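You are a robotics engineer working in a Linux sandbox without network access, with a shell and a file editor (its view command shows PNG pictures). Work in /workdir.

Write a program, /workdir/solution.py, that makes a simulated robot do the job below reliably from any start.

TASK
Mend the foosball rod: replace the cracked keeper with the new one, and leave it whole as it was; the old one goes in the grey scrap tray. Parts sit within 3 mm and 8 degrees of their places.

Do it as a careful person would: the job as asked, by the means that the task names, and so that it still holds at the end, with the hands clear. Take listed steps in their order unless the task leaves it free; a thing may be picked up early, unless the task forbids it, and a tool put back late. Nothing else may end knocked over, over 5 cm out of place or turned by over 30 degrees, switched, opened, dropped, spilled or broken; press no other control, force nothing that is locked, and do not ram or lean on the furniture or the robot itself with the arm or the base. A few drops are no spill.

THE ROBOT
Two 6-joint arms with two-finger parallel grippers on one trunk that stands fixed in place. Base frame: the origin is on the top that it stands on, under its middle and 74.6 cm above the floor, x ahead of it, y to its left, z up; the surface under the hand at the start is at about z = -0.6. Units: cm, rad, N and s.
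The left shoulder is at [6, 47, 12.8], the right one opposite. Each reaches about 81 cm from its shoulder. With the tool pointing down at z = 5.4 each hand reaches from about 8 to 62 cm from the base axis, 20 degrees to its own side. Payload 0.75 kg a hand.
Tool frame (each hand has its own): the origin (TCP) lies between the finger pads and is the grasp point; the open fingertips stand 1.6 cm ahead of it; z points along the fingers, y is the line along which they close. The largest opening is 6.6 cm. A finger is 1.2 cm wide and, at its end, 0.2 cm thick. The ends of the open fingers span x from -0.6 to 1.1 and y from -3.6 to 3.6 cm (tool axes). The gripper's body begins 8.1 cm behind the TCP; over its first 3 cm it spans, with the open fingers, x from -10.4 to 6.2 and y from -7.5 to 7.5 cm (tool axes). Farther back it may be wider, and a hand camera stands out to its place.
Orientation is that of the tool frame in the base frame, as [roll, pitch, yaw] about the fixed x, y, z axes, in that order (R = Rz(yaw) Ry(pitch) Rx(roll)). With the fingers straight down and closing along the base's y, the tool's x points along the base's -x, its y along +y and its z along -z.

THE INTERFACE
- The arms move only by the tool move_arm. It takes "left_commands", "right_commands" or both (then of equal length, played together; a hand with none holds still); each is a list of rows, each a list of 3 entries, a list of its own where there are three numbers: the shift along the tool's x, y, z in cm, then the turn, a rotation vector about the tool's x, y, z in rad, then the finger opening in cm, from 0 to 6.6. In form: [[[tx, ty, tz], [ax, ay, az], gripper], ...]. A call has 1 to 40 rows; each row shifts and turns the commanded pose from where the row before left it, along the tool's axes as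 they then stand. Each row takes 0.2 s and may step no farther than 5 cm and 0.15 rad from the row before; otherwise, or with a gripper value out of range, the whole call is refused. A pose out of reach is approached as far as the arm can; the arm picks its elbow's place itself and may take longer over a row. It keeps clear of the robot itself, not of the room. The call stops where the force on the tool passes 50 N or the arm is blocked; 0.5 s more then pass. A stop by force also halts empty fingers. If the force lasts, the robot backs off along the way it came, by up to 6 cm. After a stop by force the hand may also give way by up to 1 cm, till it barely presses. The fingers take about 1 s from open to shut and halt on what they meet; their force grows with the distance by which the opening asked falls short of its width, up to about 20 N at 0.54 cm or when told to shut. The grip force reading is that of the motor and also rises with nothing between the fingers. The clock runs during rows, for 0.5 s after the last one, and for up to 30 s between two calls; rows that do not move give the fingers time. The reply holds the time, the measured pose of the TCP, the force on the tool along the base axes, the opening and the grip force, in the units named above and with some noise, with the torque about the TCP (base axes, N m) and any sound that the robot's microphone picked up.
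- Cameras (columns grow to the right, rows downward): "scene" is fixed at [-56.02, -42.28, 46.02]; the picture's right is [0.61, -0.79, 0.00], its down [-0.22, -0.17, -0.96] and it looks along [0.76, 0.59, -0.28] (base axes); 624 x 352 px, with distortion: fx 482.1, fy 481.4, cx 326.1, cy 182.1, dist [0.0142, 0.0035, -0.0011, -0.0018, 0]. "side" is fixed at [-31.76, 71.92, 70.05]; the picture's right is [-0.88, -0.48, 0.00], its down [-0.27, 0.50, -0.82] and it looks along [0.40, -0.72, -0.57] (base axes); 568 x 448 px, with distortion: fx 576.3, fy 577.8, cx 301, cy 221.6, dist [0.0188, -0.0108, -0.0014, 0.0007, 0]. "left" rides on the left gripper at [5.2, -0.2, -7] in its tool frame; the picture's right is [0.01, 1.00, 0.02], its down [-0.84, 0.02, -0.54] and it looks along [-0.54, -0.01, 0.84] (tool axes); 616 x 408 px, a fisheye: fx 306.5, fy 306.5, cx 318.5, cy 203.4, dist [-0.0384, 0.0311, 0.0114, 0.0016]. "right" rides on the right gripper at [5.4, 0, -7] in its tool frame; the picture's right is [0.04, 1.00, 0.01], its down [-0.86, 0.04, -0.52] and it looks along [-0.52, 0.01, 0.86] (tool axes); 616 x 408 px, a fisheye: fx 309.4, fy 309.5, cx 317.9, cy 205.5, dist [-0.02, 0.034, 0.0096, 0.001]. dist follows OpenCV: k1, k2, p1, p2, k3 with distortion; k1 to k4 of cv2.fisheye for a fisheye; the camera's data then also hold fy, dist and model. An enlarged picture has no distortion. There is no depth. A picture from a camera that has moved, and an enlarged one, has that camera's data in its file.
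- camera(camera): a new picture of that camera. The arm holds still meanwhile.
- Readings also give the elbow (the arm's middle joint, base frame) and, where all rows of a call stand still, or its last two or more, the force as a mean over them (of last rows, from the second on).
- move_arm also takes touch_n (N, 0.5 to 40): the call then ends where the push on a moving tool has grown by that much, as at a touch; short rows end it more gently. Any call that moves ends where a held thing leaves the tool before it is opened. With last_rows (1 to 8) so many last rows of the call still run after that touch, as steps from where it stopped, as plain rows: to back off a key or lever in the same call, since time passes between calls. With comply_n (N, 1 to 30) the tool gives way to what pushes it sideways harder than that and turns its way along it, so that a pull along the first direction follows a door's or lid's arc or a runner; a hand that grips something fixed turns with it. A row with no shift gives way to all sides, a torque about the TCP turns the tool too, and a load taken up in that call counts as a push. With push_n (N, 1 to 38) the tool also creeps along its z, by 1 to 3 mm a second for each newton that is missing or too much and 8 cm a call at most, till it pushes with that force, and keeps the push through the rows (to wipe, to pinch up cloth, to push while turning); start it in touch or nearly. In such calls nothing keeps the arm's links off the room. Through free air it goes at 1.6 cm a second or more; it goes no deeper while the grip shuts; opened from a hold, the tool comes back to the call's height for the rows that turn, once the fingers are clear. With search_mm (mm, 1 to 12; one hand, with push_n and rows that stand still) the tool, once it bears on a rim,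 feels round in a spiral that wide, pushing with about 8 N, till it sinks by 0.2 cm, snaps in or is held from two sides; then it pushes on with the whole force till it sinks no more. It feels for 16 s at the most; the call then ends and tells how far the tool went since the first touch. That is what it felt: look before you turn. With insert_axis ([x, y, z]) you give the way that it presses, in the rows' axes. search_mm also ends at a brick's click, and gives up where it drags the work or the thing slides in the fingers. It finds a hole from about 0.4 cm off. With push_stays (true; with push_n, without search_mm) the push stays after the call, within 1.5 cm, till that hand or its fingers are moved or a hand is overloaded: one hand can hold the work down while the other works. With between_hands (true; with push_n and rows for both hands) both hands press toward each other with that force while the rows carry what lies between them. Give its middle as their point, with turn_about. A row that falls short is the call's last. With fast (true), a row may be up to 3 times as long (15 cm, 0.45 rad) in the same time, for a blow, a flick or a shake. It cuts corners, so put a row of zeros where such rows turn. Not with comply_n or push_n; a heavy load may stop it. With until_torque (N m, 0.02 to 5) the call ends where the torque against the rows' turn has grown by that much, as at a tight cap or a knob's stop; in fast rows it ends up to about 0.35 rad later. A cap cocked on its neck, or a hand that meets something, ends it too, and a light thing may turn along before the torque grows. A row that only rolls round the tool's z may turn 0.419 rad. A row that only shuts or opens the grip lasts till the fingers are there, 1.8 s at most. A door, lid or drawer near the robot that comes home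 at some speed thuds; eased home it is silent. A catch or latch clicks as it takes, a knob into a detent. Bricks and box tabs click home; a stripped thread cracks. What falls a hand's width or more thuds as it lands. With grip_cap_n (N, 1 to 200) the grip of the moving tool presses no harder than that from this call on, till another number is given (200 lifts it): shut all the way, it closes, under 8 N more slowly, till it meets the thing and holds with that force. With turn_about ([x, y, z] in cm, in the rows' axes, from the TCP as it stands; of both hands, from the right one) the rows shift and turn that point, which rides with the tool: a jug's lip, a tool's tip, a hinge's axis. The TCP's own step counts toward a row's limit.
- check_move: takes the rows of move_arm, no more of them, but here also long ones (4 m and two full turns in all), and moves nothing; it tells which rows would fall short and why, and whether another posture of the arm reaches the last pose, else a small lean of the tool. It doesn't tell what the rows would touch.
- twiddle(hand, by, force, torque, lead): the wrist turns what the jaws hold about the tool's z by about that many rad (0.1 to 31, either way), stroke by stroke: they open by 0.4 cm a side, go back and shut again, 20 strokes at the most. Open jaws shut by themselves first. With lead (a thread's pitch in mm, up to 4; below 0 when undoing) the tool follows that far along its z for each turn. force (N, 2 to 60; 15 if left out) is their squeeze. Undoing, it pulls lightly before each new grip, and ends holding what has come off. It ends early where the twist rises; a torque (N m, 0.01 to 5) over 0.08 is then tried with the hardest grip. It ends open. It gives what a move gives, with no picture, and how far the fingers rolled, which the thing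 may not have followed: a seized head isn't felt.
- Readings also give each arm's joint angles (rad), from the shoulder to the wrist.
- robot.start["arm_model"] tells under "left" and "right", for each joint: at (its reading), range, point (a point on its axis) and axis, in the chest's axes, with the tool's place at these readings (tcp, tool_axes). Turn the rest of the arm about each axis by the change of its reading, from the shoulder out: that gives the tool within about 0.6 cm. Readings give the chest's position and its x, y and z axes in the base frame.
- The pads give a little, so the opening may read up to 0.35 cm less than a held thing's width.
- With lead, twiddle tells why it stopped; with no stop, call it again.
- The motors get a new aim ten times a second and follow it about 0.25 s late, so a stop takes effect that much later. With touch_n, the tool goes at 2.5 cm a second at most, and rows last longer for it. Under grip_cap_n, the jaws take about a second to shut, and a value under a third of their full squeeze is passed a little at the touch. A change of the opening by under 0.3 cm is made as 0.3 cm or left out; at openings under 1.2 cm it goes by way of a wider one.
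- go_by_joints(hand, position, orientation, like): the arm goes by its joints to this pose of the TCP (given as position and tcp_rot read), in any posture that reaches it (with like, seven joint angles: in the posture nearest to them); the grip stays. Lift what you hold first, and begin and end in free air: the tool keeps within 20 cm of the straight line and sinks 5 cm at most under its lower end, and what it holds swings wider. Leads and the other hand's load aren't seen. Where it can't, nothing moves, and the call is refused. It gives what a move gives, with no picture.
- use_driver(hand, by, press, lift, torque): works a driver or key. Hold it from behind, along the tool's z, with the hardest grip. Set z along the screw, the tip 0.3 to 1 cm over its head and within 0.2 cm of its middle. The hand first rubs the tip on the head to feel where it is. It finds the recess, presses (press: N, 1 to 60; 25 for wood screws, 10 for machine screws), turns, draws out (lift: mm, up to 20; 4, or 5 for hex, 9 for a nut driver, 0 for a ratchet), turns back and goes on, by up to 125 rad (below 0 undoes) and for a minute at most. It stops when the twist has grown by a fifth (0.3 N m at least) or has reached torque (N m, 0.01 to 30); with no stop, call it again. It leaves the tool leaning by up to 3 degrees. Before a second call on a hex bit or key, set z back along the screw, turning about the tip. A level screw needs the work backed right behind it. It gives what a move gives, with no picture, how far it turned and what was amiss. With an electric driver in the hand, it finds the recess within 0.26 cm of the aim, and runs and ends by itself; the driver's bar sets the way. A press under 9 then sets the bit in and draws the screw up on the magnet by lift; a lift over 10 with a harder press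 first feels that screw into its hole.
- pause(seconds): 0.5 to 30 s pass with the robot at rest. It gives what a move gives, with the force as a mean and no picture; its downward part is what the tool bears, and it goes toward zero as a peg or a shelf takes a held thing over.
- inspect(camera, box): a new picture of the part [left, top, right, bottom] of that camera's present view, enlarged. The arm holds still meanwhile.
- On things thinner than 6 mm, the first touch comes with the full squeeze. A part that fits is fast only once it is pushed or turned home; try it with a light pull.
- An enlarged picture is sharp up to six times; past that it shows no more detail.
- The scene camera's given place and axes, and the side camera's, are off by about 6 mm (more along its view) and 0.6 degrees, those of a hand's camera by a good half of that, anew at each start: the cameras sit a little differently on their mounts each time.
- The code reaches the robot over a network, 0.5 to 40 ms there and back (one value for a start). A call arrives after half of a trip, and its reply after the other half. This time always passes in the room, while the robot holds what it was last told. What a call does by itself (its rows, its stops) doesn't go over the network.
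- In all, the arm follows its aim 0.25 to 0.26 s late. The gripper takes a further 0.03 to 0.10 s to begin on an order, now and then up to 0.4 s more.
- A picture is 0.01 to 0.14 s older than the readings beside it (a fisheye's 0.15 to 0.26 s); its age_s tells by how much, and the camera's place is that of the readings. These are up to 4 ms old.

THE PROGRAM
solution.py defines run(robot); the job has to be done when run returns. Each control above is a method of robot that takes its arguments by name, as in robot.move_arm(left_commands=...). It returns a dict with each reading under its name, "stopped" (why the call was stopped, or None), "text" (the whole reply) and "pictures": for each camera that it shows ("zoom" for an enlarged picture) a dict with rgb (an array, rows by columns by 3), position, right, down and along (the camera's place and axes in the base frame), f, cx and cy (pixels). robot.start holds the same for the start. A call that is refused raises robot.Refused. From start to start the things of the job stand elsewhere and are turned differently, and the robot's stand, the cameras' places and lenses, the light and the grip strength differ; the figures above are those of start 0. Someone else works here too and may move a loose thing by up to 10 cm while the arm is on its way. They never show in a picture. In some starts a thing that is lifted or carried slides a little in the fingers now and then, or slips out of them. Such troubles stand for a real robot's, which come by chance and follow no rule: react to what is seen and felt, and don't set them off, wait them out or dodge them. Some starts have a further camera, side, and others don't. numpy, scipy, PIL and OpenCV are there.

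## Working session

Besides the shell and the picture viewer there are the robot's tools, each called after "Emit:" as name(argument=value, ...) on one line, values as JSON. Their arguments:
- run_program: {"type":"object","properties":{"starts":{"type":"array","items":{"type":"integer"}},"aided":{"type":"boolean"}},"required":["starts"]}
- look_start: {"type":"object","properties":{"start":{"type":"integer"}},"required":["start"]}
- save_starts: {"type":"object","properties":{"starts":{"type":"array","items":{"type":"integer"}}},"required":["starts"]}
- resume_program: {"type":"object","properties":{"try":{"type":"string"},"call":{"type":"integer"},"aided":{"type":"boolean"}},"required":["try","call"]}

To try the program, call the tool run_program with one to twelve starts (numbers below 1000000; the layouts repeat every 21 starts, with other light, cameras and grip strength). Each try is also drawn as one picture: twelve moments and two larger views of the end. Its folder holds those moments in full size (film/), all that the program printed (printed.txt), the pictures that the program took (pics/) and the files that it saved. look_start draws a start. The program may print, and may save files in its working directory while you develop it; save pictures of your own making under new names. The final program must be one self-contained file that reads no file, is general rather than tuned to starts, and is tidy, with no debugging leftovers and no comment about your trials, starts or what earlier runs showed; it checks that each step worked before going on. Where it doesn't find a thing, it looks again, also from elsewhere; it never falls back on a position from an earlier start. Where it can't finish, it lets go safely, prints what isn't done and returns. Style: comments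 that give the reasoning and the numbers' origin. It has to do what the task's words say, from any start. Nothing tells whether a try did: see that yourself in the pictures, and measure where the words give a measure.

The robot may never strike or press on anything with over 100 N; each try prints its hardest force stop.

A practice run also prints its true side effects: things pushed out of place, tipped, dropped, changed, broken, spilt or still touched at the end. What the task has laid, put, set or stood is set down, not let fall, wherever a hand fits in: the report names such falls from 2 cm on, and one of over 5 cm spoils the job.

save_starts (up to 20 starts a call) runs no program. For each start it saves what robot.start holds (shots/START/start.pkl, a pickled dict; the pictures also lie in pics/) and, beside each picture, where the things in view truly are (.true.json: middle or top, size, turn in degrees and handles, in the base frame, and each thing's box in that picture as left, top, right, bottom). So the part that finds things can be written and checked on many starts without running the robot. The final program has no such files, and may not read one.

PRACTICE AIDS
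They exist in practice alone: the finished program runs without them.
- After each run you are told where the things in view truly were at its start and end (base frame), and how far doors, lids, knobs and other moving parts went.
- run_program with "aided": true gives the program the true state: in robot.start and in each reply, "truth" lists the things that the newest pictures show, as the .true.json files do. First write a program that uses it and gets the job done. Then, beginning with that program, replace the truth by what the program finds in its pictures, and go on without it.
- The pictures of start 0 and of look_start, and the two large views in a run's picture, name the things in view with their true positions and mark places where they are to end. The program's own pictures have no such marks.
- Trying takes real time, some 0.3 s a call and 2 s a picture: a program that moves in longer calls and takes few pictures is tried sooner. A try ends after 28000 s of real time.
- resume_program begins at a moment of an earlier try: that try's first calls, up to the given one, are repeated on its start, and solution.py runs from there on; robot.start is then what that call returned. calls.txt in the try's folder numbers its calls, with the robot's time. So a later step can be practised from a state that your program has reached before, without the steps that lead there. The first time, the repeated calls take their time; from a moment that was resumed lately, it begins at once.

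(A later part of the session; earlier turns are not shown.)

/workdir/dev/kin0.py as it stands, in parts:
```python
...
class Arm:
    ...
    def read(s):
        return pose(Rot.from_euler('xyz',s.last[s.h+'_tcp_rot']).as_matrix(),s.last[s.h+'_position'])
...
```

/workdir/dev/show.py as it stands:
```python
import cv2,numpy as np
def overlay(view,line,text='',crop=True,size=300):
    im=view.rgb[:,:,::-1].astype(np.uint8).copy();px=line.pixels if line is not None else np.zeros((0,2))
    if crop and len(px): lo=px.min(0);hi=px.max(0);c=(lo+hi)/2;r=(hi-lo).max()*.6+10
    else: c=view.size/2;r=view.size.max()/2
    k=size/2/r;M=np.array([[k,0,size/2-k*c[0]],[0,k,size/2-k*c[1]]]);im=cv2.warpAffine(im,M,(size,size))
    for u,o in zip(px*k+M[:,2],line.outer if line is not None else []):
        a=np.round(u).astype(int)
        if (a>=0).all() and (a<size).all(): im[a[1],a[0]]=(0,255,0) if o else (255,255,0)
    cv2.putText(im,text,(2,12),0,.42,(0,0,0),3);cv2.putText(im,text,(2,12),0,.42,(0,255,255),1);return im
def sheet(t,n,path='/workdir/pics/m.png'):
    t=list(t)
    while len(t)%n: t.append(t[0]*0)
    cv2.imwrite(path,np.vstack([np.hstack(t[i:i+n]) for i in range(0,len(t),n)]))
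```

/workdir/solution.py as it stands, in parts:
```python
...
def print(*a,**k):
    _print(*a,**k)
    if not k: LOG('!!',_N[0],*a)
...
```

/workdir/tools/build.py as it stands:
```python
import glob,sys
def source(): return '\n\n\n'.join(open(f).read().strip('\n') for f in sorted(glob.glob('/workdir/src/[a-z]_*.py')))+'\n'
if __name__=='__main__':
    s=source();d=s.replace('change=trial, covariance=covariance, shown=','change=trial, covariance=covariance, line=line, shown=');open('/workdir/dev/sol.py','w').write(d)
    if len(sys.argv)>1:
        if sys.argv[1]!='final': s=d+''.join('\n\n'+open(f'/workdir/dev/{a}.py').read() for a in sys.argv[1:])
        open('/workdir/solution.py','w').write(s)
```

View /workdir/pics/ba.png

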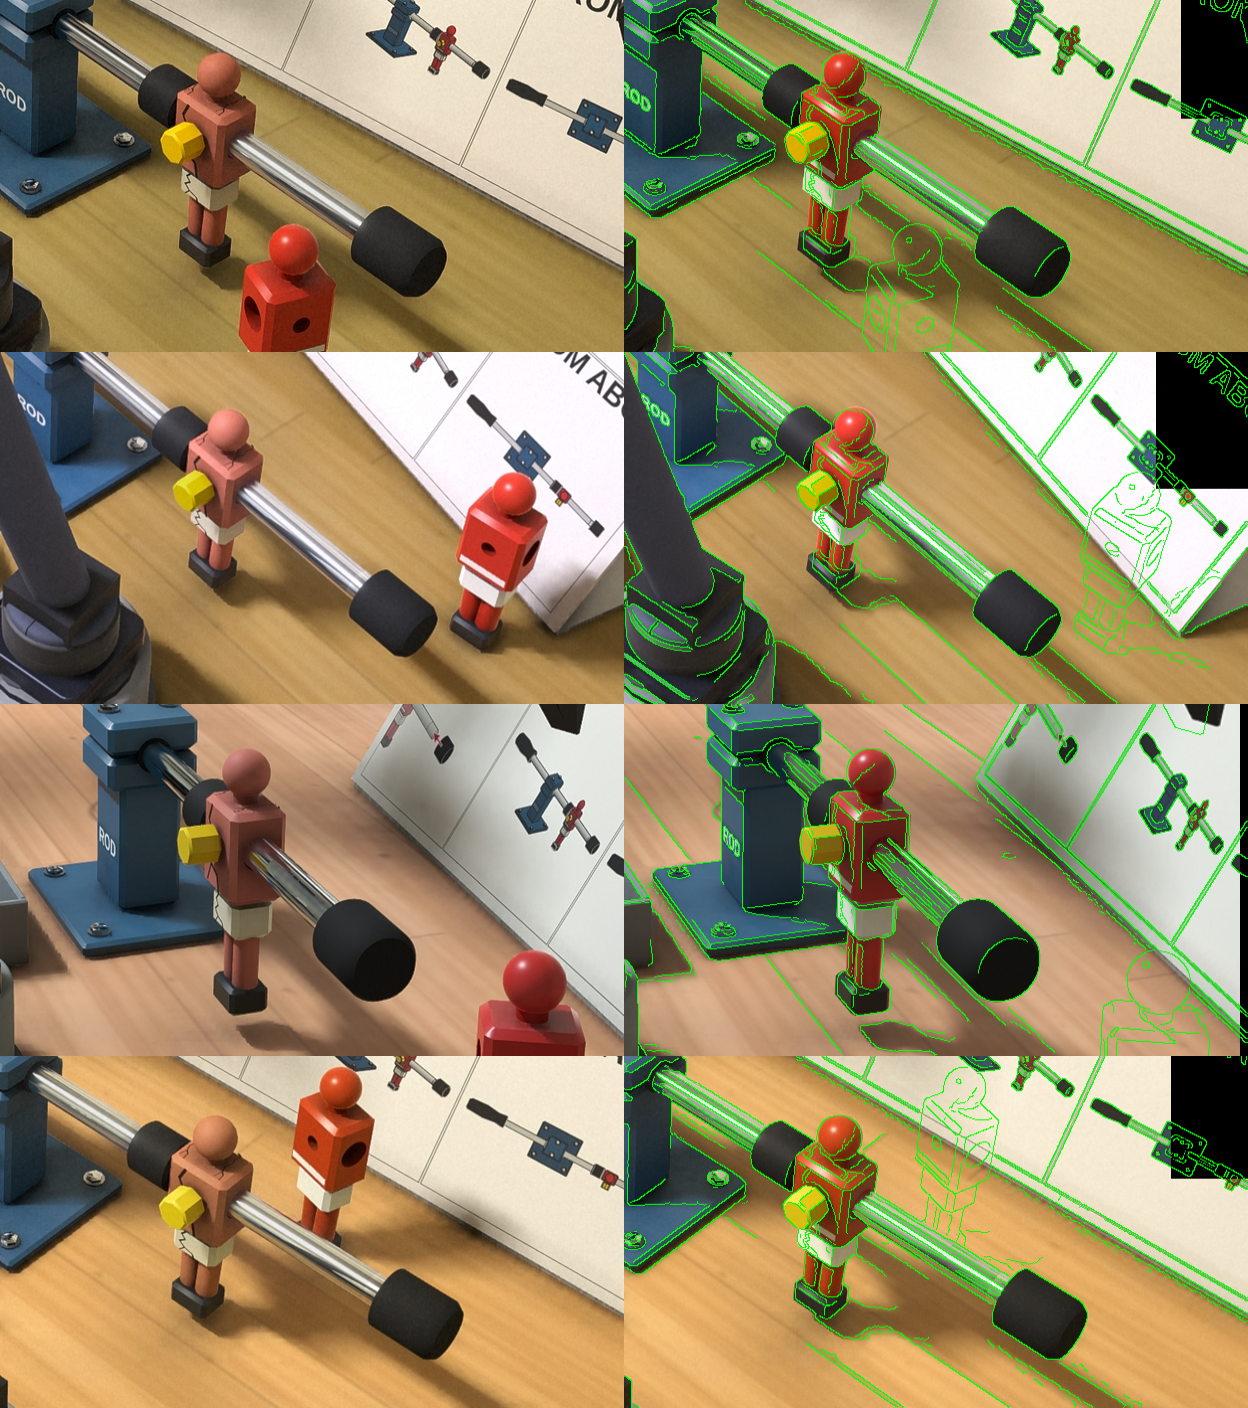

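```bash
cd /workdir && python3 tools/build.py final && wc -l solution.py && awk 'length>100' solution.py | wc -l && grep -n -E "open\(|pickle|truth|/workdir|print\(|^import|^from|TODO|debug" solution.py; grep -n -i -E "#.*\b(trial|tries|run [0-9]|start [0-9]|earlier run)" solution.py; python3 -m pyflakes solution.py 2>&1 | head; sed -n 1,32p solution.py; python3 - <<'E'
import ast,re
s=open('/workdir/solution.py').read();t=ast.parse(s)
names=[n.name for n in ast.walk(t) if isinstance(n,(ast.FunctionDef,ast.ClassDef))]+[x.id for n in t.body if isinstance(n,ast.Assign) for x in ast.walk(n.targets[0]) if isinstance(x,ast.Name)]
print('unused',[n for n in names if len(re.findall(r'\b'+n+r'\b',s))<2])
E
```

```text
1969 solution.py
0
12:import functools
13:import itertools
14:from types import SimpleNamespace
16:import cv2
17:import numpy as np
18:from scipy.spatial import ConvexHull
19:from scipy.spatial.transform import Rotation
1898:            print(f"Setback: {trouble}.")
1969:    print(f"Not done: {'; '.join(job.undone())}." if job.undone() else "The rod is mended.")
python3.13: No module named pyflakes
"""Mends the foosball rod.

The bumper comes off, then the lock pin, then the cracked keeper, which is laid in
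the scrap tray. The new keeper, the pin and the bumper go back on in that order.

The arms are soft and their readings are off by more than the parts' play. So the
parts' known shapes are fitted to the pictures all the way through, and one filter
tracks the parts, the cameras' mounts and the joints' offsets together. Each step
has an aim that is checked by sight, grip or sound, and is repeated until it is met.
"""

import functools
import itertools
from types import SimpleNamespace

import cv2
import numpy as np
from scipy.spatial import ConvexHull
from scipy.spatial.transform import Rotation

X, Y, Z = np.eye(3)
DEG = np.pi / 180


# ---------------------------------------------------------------------------
# Poses are 4 x 4 matrices; small motions are 6-vectors (shift in cm, turn in
# rad). These helpers also take stacks of them.
# ---------------------------------------------------------------------------

def pose(axes=np.eye(3), place=(0, 0, 0)):
    result = np.zeros(np.broadcast_shapes(np.shape(axes)[:-2], np.shape(place)[:-1]) + (4, 4))
    result[..., :3, :3], result[..., :3, 3], result[..., 3, 3] = axes, place, 1
unused []
```

Emit:
run_program(starts=[389,390,391,392,393,394,395,396,397,398])

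```text
start 389: the program ran to its end; ended at 462 s after 384 calls; force stops 0; side effects: none; picture: runs/054_start389/film.png
truly, at the start (base frame, cm): 
truly, at the end (base frame, cm): 
The rod is mended.

start 390: the program ran to its end; ended at 461 s after 383 calls; force stops 0; side effects: none; picture: runs/054_start390/film.png
truly, at the start (base frame, cm): new keeper middle [11.9, -20.7, 5.7], turned -77.0 degrees; yellow lock pin middle [8.4, -2.2, 9.2], turned -104.0 degrees; black end bumper middle [6.2, -14.6, 9.2], turned 76.0 degrees; cracked keeper middle [9.4, -2.4, 7.1], turned -104.0 degrees; grey scrap tray top [0.2, 17.8, -0.4], turned -97.0 degrees; leaflet middle [36.4, -11.6, 12.5], turned -111.0 degrees; grey scrap tray middle [0.2, 17.8, 1.1], turned -97.0 degrees; figure holder middle [-0.3, -12.1, 0.9], turned 64.0 degrees
truly, at the end (base frame, cm): new keeper middle [9.3, -2.4, 7.1], turned -104.0 degrees; yellow lock pin middle [8.4, -2.2, 9.2], turned -105.0 degrees; black end bumper middle [6.2, -14.6, 9.2], turned -14.0 degrees; cracked keeper middle [-0.5, 16.8, 1.4], turned 77.0 degrees; grey scrap tray top [0.2, 17.9, -0.4], turned -97.0 degrees; leaflet middle [36.4, -11.6, 12.5], turned -111.0 degrees; figure holder middle [-0.3, -12.1, 0.9], turned 64.0 degrees; grey scrap tray middle [0.2, 17.9, 1.1], turned -97.0 degrees
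The rod is mended.

start 391: the program ran to its end; ended at 494 s after 387 calls; force stops 0; side effects: none; picture: runs/054_start391/film.png
truly, at the start (base frame, cm): new keeper middle [22.0, -4.3, 6.0], turned -19.0 degrees; yellow lock pin middle [11.8, -1.3, 9.4], turned -99.0 degrees; black end bumper middle [10.9, -13.9, 9.4], turned 81.0 degrees; cracked keeper middle [12.8, -1.5, 7.3], turned -99.0 degrees; grey scrap tray top [0.1, 18.4, -0.1], turned -95.0 degrees; leaflet middle [40.6, -11.0, 12.7], turned -103.0 degrees; grey scrap tray middle [0.1, 18.4, 1.3], turned -95.0 degrees; figure holder middle [-4.8, -11.8, 1.1], turned -101.0 degrees
truly, at the end (base frame, cm): new keeper middle [12.8, -1.4, 7.3], turned -99.0 degrees; yellow lock pin middle [11.9, -1.3, 9.4], turned -99.0 degrees; black end bumper middle [10.9, -13.9, 9.4], turned -9.0 degrees; cracked keeper middle [0.4, 17.7, 1.7], turned 109.0 degrees; grey scrap tray top [0.1, 18.5, -0.1], turned -95.0 degrees; leaflet middle [40.6, -11.0, 12.7], turned -103.0 degrees; figure holder middle [-4.8, -11.8, 1.1], turned -101.0 degrees; grey scrap tray middle [0.1, 18.5, 1.3], turned -95.0 degrees
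The rod is mended.

start 392: the program ran to its end; ended at 487 s after 392 calls; force stops 0; side effects: none; picture: runs/054_start392/film.png
truly, at the start (base frame, cm): new keeper middle [22.5, -13.7, 6.3], turned -59.0 degrees; yellow lock pin middle [16.5, -1.5, 9.8], turned -94.0 degrees; black end bumper middle [16.7, -14.1, 9.8], turned 86.0 degrees; cracked keeper middle [17.5, -1.6, 7.7], turned -94.0 degrees; grey scrap tray top [2.4, 18.6, 0.2], turned -105.0 degrees; leaflet middle [43.6, 4.6, 13.1], turned -85.0 degrees; figure holder middle [7.3, -11.4, 1.5], turned -104.0 degrees; grey scrap tray middle [2.4, 18.6, 1.6], turned -105.0 degrees
truly, at the end (base frame, cm): new keeper middle [17.5, -1.5, 7.7], turned -94.0 degrees; yellow lock pin middle [16.5, -1.5, 9.8], turned -93.0 degrees; black end bumper middle [16.7, -14.1, 9.8], turned 176.0 degrees; cracked keeper middle [2.1, 17.5, 2.0], turned 78.0 degrees; grey scrap tray top [2.4, 18.6, 0.2], turned -105.0 degrees; figure holder middle [7.3, -11.4, 1.5], turned -104.0 degrees; grey scrap tray middle [2.4, 18.6, 1.6], turned -105.0 degrees; leaflet middle [43.6, 4.6, 13.1], turned -85.0 degrees
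The rod is mended.

start 393: the program ran to its end; ended at 500 s after 386 calls; force stops 0; side effects: none; picture: runs/054_start393/film.png
truly, at the start (base frame, cm): new keeper middle [26.6, -12.2, 5.8], turned 6.0 degrees; yellow lock pin middle [18.0, -1.4, 9.3], turned -94.0 degrees; black end bumper middle [18.2, -14.0, 9.3], turned 86.0 degrees; cracked keeper middle [19.0, -1.5, 7.2], turned -94.0 degrees; grey scrap tray top [4.9, 17.3, -0.4], turned -93.0 degrees; leaflet middle [50.1, 7.6, 12.5], turned -88.0 degrees; figure holder middle [6.1, -18.2, 1.0], turned -109.0 degrees; grey scrap tray middle [4.9, 17.3, 0.9], turned -93.0 degrees
truly, at the end (base frame, cm): new keeper middle [19.0, -1.5, 7.2], turned 86.0 degrees; yellow lock pin middle [18.0, -1.4, 9.3], turned -94.0 degrees; black end bumper middle [18.2, -14.0, 9.3], turned 176.0 degrees; cracked keeper middle [4.8, 16.9, 1.4], turned 89.0 degrees; grey scrap tray top [4.9, 17.3, -0.4], turned -93.0 degrees; figure holder middle [6.1, -18.2, 1.0], turned -109.0 degrees; grey scrap tray middle [4.9, 17.3, 0.9], turned -93.0 degrees; leaflet middle [50.1, 7.6, 12.5], turned -88.0 degrees
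The rod is mended.

start 394: the program ran to its end; ended at 484 s after 387 calls; force stops 0; side effects: none; picture: runs/054_start394/film.png
truly, at the start (base frame, cm): new keeper middle [5.1, -22.0, 6.4], turned 22.0 degrees; yellow lock pin middle [12.3, -3.2, 9.8], turned -97.0 degrees; black end bumper middle [11.7, -15.8, 9.8], turned 83.0 degrees; cracked keeper middle [13.3, -3.3, 7.7], turned -97.0 degrees; grey scrap tray top [1.1, 16.7, 0.3], turned -95.0 degrees; leaflet middle [39.0, -8.3, 13.1], turned -98.0 degrees; grey scrap tray middle [1.1, 16.7, 1.7], turned -95.0 degrees
truly, at the end (base frame, cm): new keeper middle [13.3, -3.3, 7.7], turned 83.0 degrees; yellow lock pin middle [12.4, -3.2, 9.8], turned -97.0 degrees; black end bumper middle [11.7, -15.8, 9.8], turned -7.0 degrees; cracked keeper middle [2.2, 15.5, 2.1], turned 106.0 degrees; grey scrap tray top [1.4, 16.9, 0.3], turned -95.0 degrees; figure holder middle [-1.9, -15.1, 1.5], turned -139.0 degrees; leaflet middle [39.0, -8.3, 13.1], turned -98.0 degrees; grey scrap tray middle [1.4, 16.9, 1.7], turned -95.0 degrees
The rod is mended.

start 395: the program ran to its end; ended at 485 s after 393 calls; force stops 0; side effects: none; picture: runs/054_start395/film.png
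truly, at the start (base frame, cm): new keeper middle [20.3, 0.2, 5.7], turned 94.0 degrees; yellow lock pin middle [9.8, -0.6, 9.1], turned -100.0 degrees; black end bumper middle [8.6, -13.1, 9.1], turned 80.0 degrees; cracked keeper middle [10.8, -0.8, 7.0], turned -100.0 degrees; grey scrap tray top [-0.4, 20.0, -0.5], turned -105.0 degrees; leaflet middle [38.3, 1.4, 12.4], turned -97.0 degrees
truly, at the end (base frame, cm): new keeper middle [10.7, -0.7, 7.0], turned 80.0 degrees; yellow lock pin middle [9.9, -0.6, 9.2], turned -99.0 degrees; black end bumper middle [8.6, -13.1, 9.1], turned -10.0 degrees; cracked keeper middle [-0.9, 18.9, 1.3], turned 73.0 degrees; grey scrap tray top [-0.4, 19.9, -0.5], turned -105.0 degrees; figure holder middle [-4.6, -13.1, 0.8], turned -49.0 degrees; grey scrap tray middle [-0.4, 19.9, 0.9], turned -105.0 degrees; leaflet middle [38.3, 1.4, 12.4], turned -97.0 degrees
The rod is mended.

start 396: the program ran to its end; ended at 519 s after 391 calls; force stops 0; side effects: none; picture: runs/054_start396/film.png
truly, at the start (base frame, cm): new keeper middle [26.8, -0.7, 6.1], turned 169.0 degrees; yellow lock pin middle [18.8, -0.4, 9.5], turned -89.0 degrees; black end bumper middle [20.0, -13.0, 9.5], turned 91.0 degrees; cracked keeper middle [19.7, -0.4, 7.4], turned -89.0 degrees; grey scrap tray top [3.7, 17.4, -0.1], turned -99.0 degrees; leaflet middle [45.6, 7.5, 12.8], turned -97.0 degrees; grey scrap tray middle [3.7, 17.4, 1.2], turned -99.0 degrees; figure holder middle [5.1, -17.9, 1.2], turned -66.0 degrees
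truly, at the end (base frame, cm): new keeper middle [19.7, -0.4, 7.4], turned 90.0 degrees; yellow lock pin middle [18.8, -0.4, 9.5], turned -90.0 degrees; black end bumper middle [20.0, -13.0, 9.5], turned -179.0 degrees; cracked keeper middle [3.3, 17.0, 1.7], turned 84.0 degrees; grey scrap tray top [3.8, 17.3, -0.1], turned -99.0 degrees; figure holder middle [5.1, -17.9, 1.2], turned -66.0 degrees; grey scrap tray middle [3.8, 17.3, 1.2], turned -99.0 degrees; leaflet middle [45.6, 7.5, 12.8], turned -97.0 degrees
The rod is mended.

start 397: the program ran to its end; ended at 474 s after 376 calls; force stops 0; side effects: none; picture: runs/054_start397/film.png
truly, at the start (base frame, cm): new keeper middle [8.8, -20.1, 5.7], turned -81.0 degrees; yellow lock pin middle [15.6, -5.8, 9.2], turned -100.0 degrees; black end bumper middle [14.3, -18.3, 9.2], turned 80.0 degrees; cracked keeper middle [16.5, -5.9, 7.1], turned -100.0 degrees; grey scrap tray top [4.0, 14.8, -0.5], turned -98.0 degrees; leaflet middle [43.0, 1.8, 12.4], turned -80.0 degrees
truly, at the end (base frame, cm): new keeper middle [16.5, -5.9, 7.1], turned -100.0 degrees; yellow lock pin middle [15.6, -5.8, 9.2], turned -100.0 degrees; black end bumper middle [14.3, -18.3, 9.2], turned -10.0 degrees; cracked keeper middle [4.6, 13.3, 1.3], turned -73.0 degrees; grey scrap tray top [4.0, 15.4, -0.5], turned -98.0 degrees; figure holder middle [-3.6, -17.5, 0.9], turned -127.0 degrees; grey scrap tray middle [4.0, 15.4, 0.8], turned -98.0 degrees; leaflet middle [43.0, 1.8, 12.4], turned -80.0 degrees
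The rod is mended.

start 398: the program ran to its end; ended at 524 s after 425 calls; force stops 0; side effects: none; picture: runs/054_start398/film.png
truly, at the start (base frame, cm): 
truly, at the end (base frame, cm): 
The rod is mended.
```

Emit:
run_program(starts=[399,400,401,402,403,404,405,406,407,408,409])

```text
start 399: the program ran to its end; ended at 566 s after 463 calls; force stops 0; side effects: none; picture: runs/055_start399/film.png
truly, at the start (base frame, cm): new keeper middle [22.3, -9.3, 6.0], turned -18.0 degrees; yellow lock pin middle [13.7, -2.6, 9.4], turned -103.0 degrees; black end bumper middle [11.8, -15.0, 9.4], turned 77.0 degrees; cracked keeper middle [14.6, -2.8, 7.3], turned -103.0 degrees; grey scrap tray top [3.7, 17.8, -0.2], turned -105.0 degrees; leaflet middle [44.0, -6.5, 12.7], turned -98.0 degrees; grey scrap tray middle [3.7, 17.8, 1.1], turned -105.0 degrees; figure holder middle [-0.2, -15.1, 1.1], turned -61.0 degrees
truly, at the end (base frame, cm): new keeper middle [14.6, -2.7, 7.3], turned 77.0 degrees; yellow lock pin middle [13.7, -2.6, 9.4], turned -104.0 degrees; black end bumper middle [11.8, -15.0, 9.4], turned -13.0 degrees; cracked keeper middle [4.6, 16.8, 1.6], turned -83.0 degrees; grey scrap tray top [4.1, 18.2, -0.2], turned -105.0 degrees; figure holder middle [-0.2, -15.1, 1.1], turned -61.0 degrees; grey scrap tray middle [4.1, 18.2, 1.1], turned -105.0 degrees; leaflet middle [44.0, -6.5, 12.7], turned -98.0 degrees
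Setback: the bumper doesn't show where it was.
The rod is mended.

start 400: the program ran to its end; ended at 493 s after 386 calls; force stops 0; side effects: none; picture: runs/055_start400/film.png
truly, at the start (base frame, cm): 
truly, at the end (base frame, cm): 
The rod is mended.

start 401: the program ran to its end; ended at 472 s after 379 calls; force stops 0; side effects: none; picture: runs/055_start401/film.png
truly, at the start (base frame, cm): new keeper middle [13.2, -19.6, 5.8], turned 48.0 degrees; yellow lock pin middle [18.5, 0.1, 9.3], turned -92.0 degrees; black end bumper middle [19.0, -12.5, 9.3], turned 88.0 degrees; cracked keeper middle [19.4, 0.1, 7.2], turned -92.0 degrees; grey scrap tray top [5.2, 18.3, -0.3], turned -89.0 degrees; leaflet middle [40.5, 7.0, 12.6], turned -111.0 degrees; figure holder middle [7.4, -11.6, 1.0], turned -96.0 degrees; grey scrap tray middle [5.2, 18.3, 0.9], turned -89.0 degrees
truly, at the end (base frame, cm): new keeper middle [19.4, 0.1, 7.2], turned 88.0 degrees; yellow lock pin middle [18.5, 0.1, 9.3], turned -91.0 degrees; black end bumper middle [19.0, -12.5, 9.3], turned -2.0 degrees; cracked keeper middle [5.1, 18.0, 1.5], turned 92.0 degrees; grey scrap tray top [5.2, 18.1, -0.3], turned -89.0 degrees; figure holder middle [7.4, -11.6, 1.0], turned -96.0 degrees; grey scrap tray middle [5.2, 18.1, 0.9], turned -89.0 degrees; leaflet middle [40.5, 7.0, 12.6], turned -111.0 degrees
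The rod is mended.

start 402: the program ran to its end; ended at 554 s after 425 calls; force stops 0; side effects: none; picture: runs/055_start402/film.png
truly, at the start (base frame, cm): new keeper middle [17.3, -14.1, 6.5], turned 101.0 degrees; yellow lock pin middle [13.6, 0.1, 9.9], turned -100.0 degrees; black end bumper middle [12.4, -12.4, 9.9], turned 80.0 degrees; cracked keeper middle [14.6, 0.0, 7.8], turned -100.0 degrees; grey scrap tray top [0.8, 19.6, 0.4], turned -96.0 degrees; leaflet middle [37.3, -9.9, 13.2], turned -93.0 degrees; grey scrap tray middle [0.8, 19.6, 1.8], turned -96.0 degrees; figure holder middle [-1.7, -10.6, 1.6], turned -108.0 degrees
truly, at the end (base frame, cm): new keeper middle [14.6, 0.0, 7.8], turned 80.0 degrees; yellow lock pin middle [13.6, 0.1, 9.9], turned -100.0 degrees; black end bumper middle [12.4, -12.4, 9.9], turned 170.0 degrees; cracked keeper middle [0.3, 18.6, 2.2], turned -88.0 degrees; grey scrap tray top [0.9, 19.4, 0.4], turned -96.0 degrees; leaflet middle [37.3, -9.9, 13.2], turned -93.0 degrees; figure holder middle [-1.7, -10.6, 1.6], turned -108.0 degrees; grey scrap tray middle [0.9, 19.4, 1.8], turned -96.0 degrees
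The rod is mended.

start 403: the program ran to its end; ended at 658 s after 521 calls; force stops 0; side effects: none; picture: runs/055_start403/film.png
truly, at the start (base frame, cm): new keeper middle [23.7, -7.5, 5.9], turned -54.0 degrees; yellow lock pin middle [19.6, -1.0, 9.4], turned -94.0 degrees; black end bumper middle [19.7, -13.6, 9.4], turned 86.0 degrees; cracked keeper middle [20.6, -1.1, 7.3], turned -94.0 degrees; grey scrap tray top [9.0, 17.2, -0.2], turned -95.0 degrees; leaflet middle [41.2, 8.8, 12.6], turned -95.0 degrees; figure holder middle [13.2, -11.0, 1.1], turned -53.0 degrees; grey scrap tray middle [9.0, 17.2, 1.2], turned -95.0 degrees
truly, at the end (base frame, cm): new keeper middle [20.5, -1.1, 7.3], turned -94.0 degrees; yellow lock pin middle [19.7, -1.0, 9.4], turned -93.0 degrees; black end bumper middle [19.7, -13.6, 9.4], turned -4.0 degrees; cracked keeper middle [8.9, 16.7, 1.6], turned 86.0 degrees; grey scrap tray top [9.0, 17.1, -0.2], turned -95.0 degrees; figure holder middle [13.2, -11.0, 1.1], turned -53.0 degrees; grey scrap tray middle [9.0, 17.1, 1.2], turned -95.0 degrees; leaflet middle [41.2, 8.8, 12.6], turned -95.0 degrees
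Setback: the new keeper has left its seat.
The rod is mended.

start 404: the program ran to its end; ended at 490 s after 406 calls; force stops 0; side effects: none; picture: runs/055_start404/film.png
truly, at the start (base frame, cm): new keeper middle [19.1, -16.0, 6.3], turned 85.0 degrees; yellow lock pin middle [11.1, -1.9, 9.8], turned -102.0 degrees; black end bumper middle [9.4, -14.4, 9.8], turned 78.0 degrees; cracked keeper middle [12.0, -2.1, 7.6], turned -102.0 degrees; grey scrap tray top [1.9, 18.6, 0.1], turned -121.0 degrees; leaflet middle [39.4, -4.8, 13.0], turned -115.0 degrees; grey scrap tray middle [1.9, 18.6, 1.5], turned -121.0 degrees
truly, at the end (base frame, cm): 
The rod is mended.

start 405: the program ran to its end; ended at 479 s after 375 calls; force stops 0; side effects: none; picture: runs/055_start405/film.png
truly, at the start (base frame, cm): new keeper middle [26.3, -10.4, 6.3], turned -112.0 degrees; yellow lock pin middle [17.0, -1.4, 9.8], turned -92.0 degrees; black end bumper middle [17.5, -14.0, 9.8], turned 88.0 degrees; cracked keeper middle [18.0, -1.4, 7.7], turned -92.0 degrees; grey scrap tray top [2.9, 17.1, 0.1], turned -103.0 degrees; leaflet middle [45.3, 5.5, 13.0], turned -88.0 degrees; grey scrap tray middle [2.9, 17.1, 1.4], turned -103.0 degrees; figure holder middle [1.8, -15.4, 1.5], turned -148.0 degrees
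truly, at the end (base frame, cm): new keeper middle [17.9, -1.4, 7.7], turned -92.0 degrees; yellow lock pin middle [17.0, -1.4, 9.8], turned -92.0 degrees; black end bumper middle [17.5, -14.0, 9.8], turned 178.0 degrees; cracked keeper middle [2.6, 16.4, 1.9], turned 78.0 degrees; grey scrap tray top [3.0, 18.2, 0.1], turned -103.0 degrees; figure holder middle [1.8, -15.4, 1.5], turned -148.0 degrees; grey scrap tray middle [3.0, 18.2, 1.4], turned -103.0 degrees; leaflet middle [45.3, 5.5, 13.0], turned -88.0 degrees
The rod is mended.

start 406: the program ran to its end; ended at 466 s after 385 calls; force stops 0; side effects: none; picture: runs/055_start406/film.png
truly, at the start (base frame, cm): new keeper middle [5.3, -19.8, 5.7], turned -25.0 degrees; yellow lock pin middle [14.8, 0.3, 9.1], turned -94.0 degrees; black end bumper middle [14.9, -12.3, 9.1], turned 86.0 degrees; cracked keeper middle [15.8, 0.2, 7.0], turned -94.0 degrees; grey scrap tray top [2.0, 19.5, -0.5], turned -90.0 degrees; leaflet middle [39.7, -2.9, 12.4], turned -82.0 degrees; grey scrap tray middle [2.0, 19.5, 0.8], turned -90.0 degrees; figure holder middle [2.0, -9.8, 0.8], turned -94.0 degrees
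truly, at the end (base frame, cm): new keeper middle [15.7, 0.2, 7.0], turned -94.0 degrees; yellow lock pin middle [14.8, 0.2, 9.1], turned -93.0 degrees; black end bumper middle [14.9, -12.3, 9.1], turned -4.0 degrees; cracked keeper middle [1.8, 19.2, 1.3], turned 81.0 degrees; grey scrap tray top [2.0, 19.2, -0.5], turned -90.0 degrees; figure holder middle [2.0, -9.8, 0.8], turned -94.0 degrees; grey scrap tray middle [2.0, 19.2, 0.8], turned -90.0 degrees; leaflet middle [39.7, -2.9, 12.4], turned -82.0 degrees
The rod is mended.

start 407: the program ran to its end; ended at 448 s after 377 calls; force stops 0; side effects: none; picture: runs/055_start407/film.png
truly, at the start (base frame, cm): new keeper middle [-0.3, -19.8, 6.2], turned 76.0 degrees; yellow lock pin middle [10.0, -0.9, 9.6], turned -104.0 degrees; black end bumper middle [7.8, -13.3, 9.6], turned 76.0 degrees; cracked keeper middle [10.9, -1.1, 7.5], turned -104.0 degrees; grey scrap tray top [-0.4, 20.3, 0.0], turned -94.0 degrees; leaflet middle [32.0, -9.0, 12.9], turned -88.0 degrees; grey scrap tray middle [-0.4, 20.3, 1.5], turned -94.0 degrees
truly, at the end (base frame, cm): new keeper middle [10.9, -1.1, 7.5], turned 76.0 degrees; yellow lock pin middle [10.0, -0.9, 9.6], turned -104.0 degrees; black end bumper middle [7.8, -13.3, 9.6], turned 166.0 degrees; cracked keeper middle [0.4, 20.5, 1.8], turned 106.0 degrees; grey scrap tray top [-0.4, 20.3, 0.0], turned -94.0 degrees; leaflet middle [32.0, -9.0, 12.9], turned -88.0 degrees; grey scrap tray middle [-0.4, 20.3, 1.5], turned -94.0 degrees; figure holder middle [-8.8, -12.1, 1.3], turned -126.0 degrees
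The rod is mended.

start 408: the program ran to its end; ended at 480 s after 381 calls; force stops 0; side effects: none; picture: runs/055_start408/film.png
truly, at the start (base frame, cm): new keeper middle [9.5, -0.3, 5.6], turned -7.0 degrees; yellow lock pin middle [17.5, -1.8, 9.1], turned -98.0 degrees; black end bumper middle [16.7, -14.4, 9.1], turned 82.0 degrees; cracked keeper middle [18.4, -2.0, 6.9], turned -98.0 degrees; grey scrap tray top [3.4, 17.1, -0.5], turned -99.0 degrees; leaflet middle [41.7, -9.2, 12.3], turned -80.0 degrees; figure holder middle [5.8, -14.4, 0.8], turned -70.0 degrees; grey scrap tray middle [3.4, 17.1, 0.9], turned -99.0 degrees
truly, at the end (base frame, cm): new keeper middle [18.4, -1.9, 6.9], turned 82.0 degrees; yellow lock pin middle [17.5, -1.8, 9.1], turned -98.0 degrees; black end bumper middle [16.7, -14.4, 9.1], turned -8.0 degrees; cracked keeper middle [3.1, 16.6, 1.3], turned 72.0 degrees; grey scrap tray top [3.5, 17.2, -0.5], turned -99.0 degrees; figure holder middle [5.8, -14.4, 0.8], turned -70.0 degrees; grey scrap tray middle [3.5, 17.2, 0.9], turned -99.0 degrees; leaflet middle [41.7, -9.2, 12.3], turned -80.0 degrees
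The rod is mended.

start 409: the program ran to its end; ended at 615 s after 470 calls; force stops 0; side effects: none; picture: runs/055_start409/film.png
truly, at the start (base frame, cm): new keeper middle [11.7, -24.4, 5.6], turned -17.0 degrees; yellow lock pin middle [12.0, -5.3, 9.1], turned -97.0 degrees; black end bumper middle [11.3, -17.9, 9.1], turned 83.0 degrees; cracked keeper middle [12.9, -5.5, 7.0], turned -97.0 degrees; grey scrap tray top [2.0, 14.8, -0.5], turned -101.0 degrees; leaflet middle [30.9, -2.9, 12.3], turned -104.0 degrees
truly, at the end (base frame, cm): new keeper middle [12.9, -5.4, 7.0], turned -97.0 degrees; yellow lock pin middle [12.0, -5.3, 9.1], turned -98.0 degrees; black end bumper middle [11.3, -17.9, 9.1], turned -7.0 degrees; cracked keeper middle [2.3, 13.7, 1.3], turned -77.0 degrees; grey scrap tray top [2.0, 14.8, -0.5], turned -101.0 degrees; leaflet middle [30.9, -2.9, 12.3], turned -104.0 degrees; figure holder middle [-6.5, -14.6, 0.8], turned -50.0 degrees; grey scrap tray middle [2.0, 14.8, 0.8], turned -101.0 degrees
Setback: the arm was stopped on its way.
Setback: the new keeper doesn't show where it was.
The rod is mended.
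```

```bash
cd /workdir && OMP_NUM_THREADS=1 python3 tools/before_after.py 054_start389 054_start398 055_start400 055_start404; ls runs/054_start389 runs/054_start389/film; cat tools/before_after.py
```

```text
054_start389 px per 3 mm at 90 cm 6.0
054_start398 px per 3 mm at 90 cm 5.7
055_start400 px per 3 mm at 90 cm 5.6
055_start404 px per 3 mm at 90 cm 5.3
runs/054_start389:
calls.txt
film
film.png
pics
printed.txt
solution.py

runs/054_start389/film:
00_0s.png
01_26s.png
02_48s.png
03_72s.png
04_95s.png
05_131s.png
06_158s.png
07_201s.png
08_256s.png
09_319s.png
10_375s.png
11_462s.png
"""before_after.py RUN... : the fixed scene camera's close picture at the start, and its last pictures warped into the same view"""
import sys,glob,json,os,cv2,numpy as np
rows=[]
for run in sys.argv[1:]:
    D=f'/workdir/runs/{run}/pics/';s=json.load(open(D+'000_scene.json'))
    F=sorted([f for f in glob.glob(D+'*.json') if '/000_' not in f and 'true' not in f],key=lambda f:int(os.path.basename(f).split('_')[0]))
    P=[(f,j) for f in F if np.allclose((j:=json.load(open(f)))['position'],s['position'],atol=.02)]
    def M(j): return np.array([[j['f'],0,j['cx']],[0,j['f'],j['cy']],[0,0,1]])@np.array([j['right'],j['down'],j['along']])
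    # the survey's close picture is the last of the first unbroken run of scene pictures
    k=0
    while F.index(P[k+1][0])==F.index(P[k][0])+1: k+=1
    f0,j0=P[k];a=cv2.imread(f0[:-5]+'.png');b=np.zeros_like(a)
    for f,j in sorted([p for p in P if F.index(p[0])>=len(F)-19],key=lambda p:p[1]['f']):
        im=cv2.imread(f[:-5]+'.png');H=M(j0)@np.linalg.inv(M(j))
        m=cv2.warpPerspective(np.ones(im.shape[:2],np.float32),H,a.shape[1::-1])>.999;b[m]=cv2.warpPerspective(im,H,a.shape[1::-1])[m]
    c=b.copy();c[cv2.Canny(cv2.GaussianBlur(a,(0,0),1),30,70)>0]=(0,255,0)
    print(run,'px per 3 mm at 90 cm',round(j0['f']*.3/90,1))
    rows.append(cv2.resize(np.hstack([a,c]),(1248,352)))
cv2.imwrite('/workdir/pics/ba.png',np.vstack(rows))
```

View /workdir/pics/ba.png

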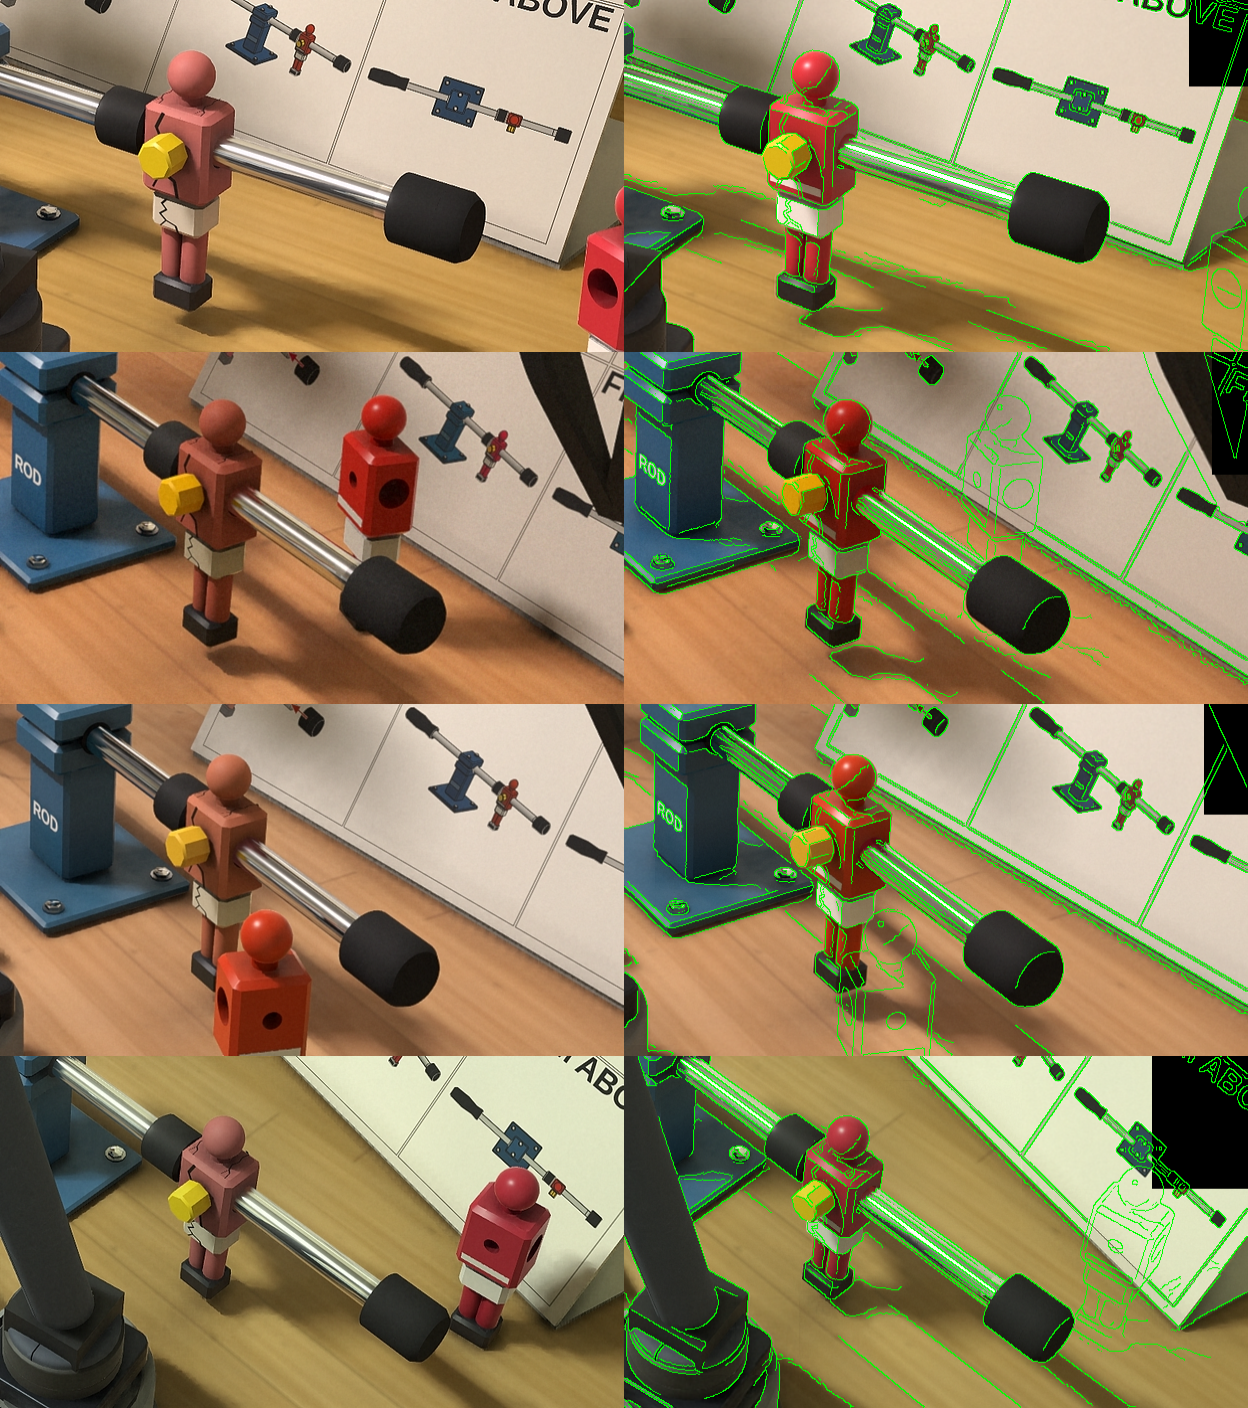

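```bash
cd /workdir && python3 -c "
import cv2,glob,numpy as np
ims=[]
for r in ['054_start389','054_start398','055_start400','055_start404']:
    f=sorted(glob.glob(f'runs/{r}/film/*.png'))[-1]; im=cv2.imread(f); print(f,im.shape, cv2.imread(f'runs/{r}/film.png').shape)
    ims.append(cv2.resize(im,(800,int(800*im.shape[0]/im.shape[1]))))
h=min(i.shape[0] for i in ims); ims=[i[:h] for i in ims]
cv2.imwrite('pics/last4.png',np.vstack([np.hstack(ims[:2]),np.hstack(ims[2:])]))
"; for r in 054_start389 054_start398 055_start400 055_start404 055_start409; do echo == $r; cat runs/$r/printed.txt; cmp runs/$r/solution.py solution.py; done
```

```text
runs/054_start389/film/11_462s.png (400, 640, 3) (1000, 1280, 3)
runs/054_start398/film/11_524s.png (400, 640, 3) (1000, 1280, 3)
runs/055_start400/film/11_493s.png (400, 640, 3) (1000, 1280, 3)
runs/055_start404/film/11_490s.png (400, 640, 3) (1000, 1280, 3)
== 054_start389
The rod is mended.
== 054_start398
The rod is mended.
== 055_start400
The rod is mended.
== 055_start404
The rod is mended.
== 055_start409
Setback: the arm was stopped on its way.
Setback: the new keeper doesn't show where it was.
The rod is mended.
```

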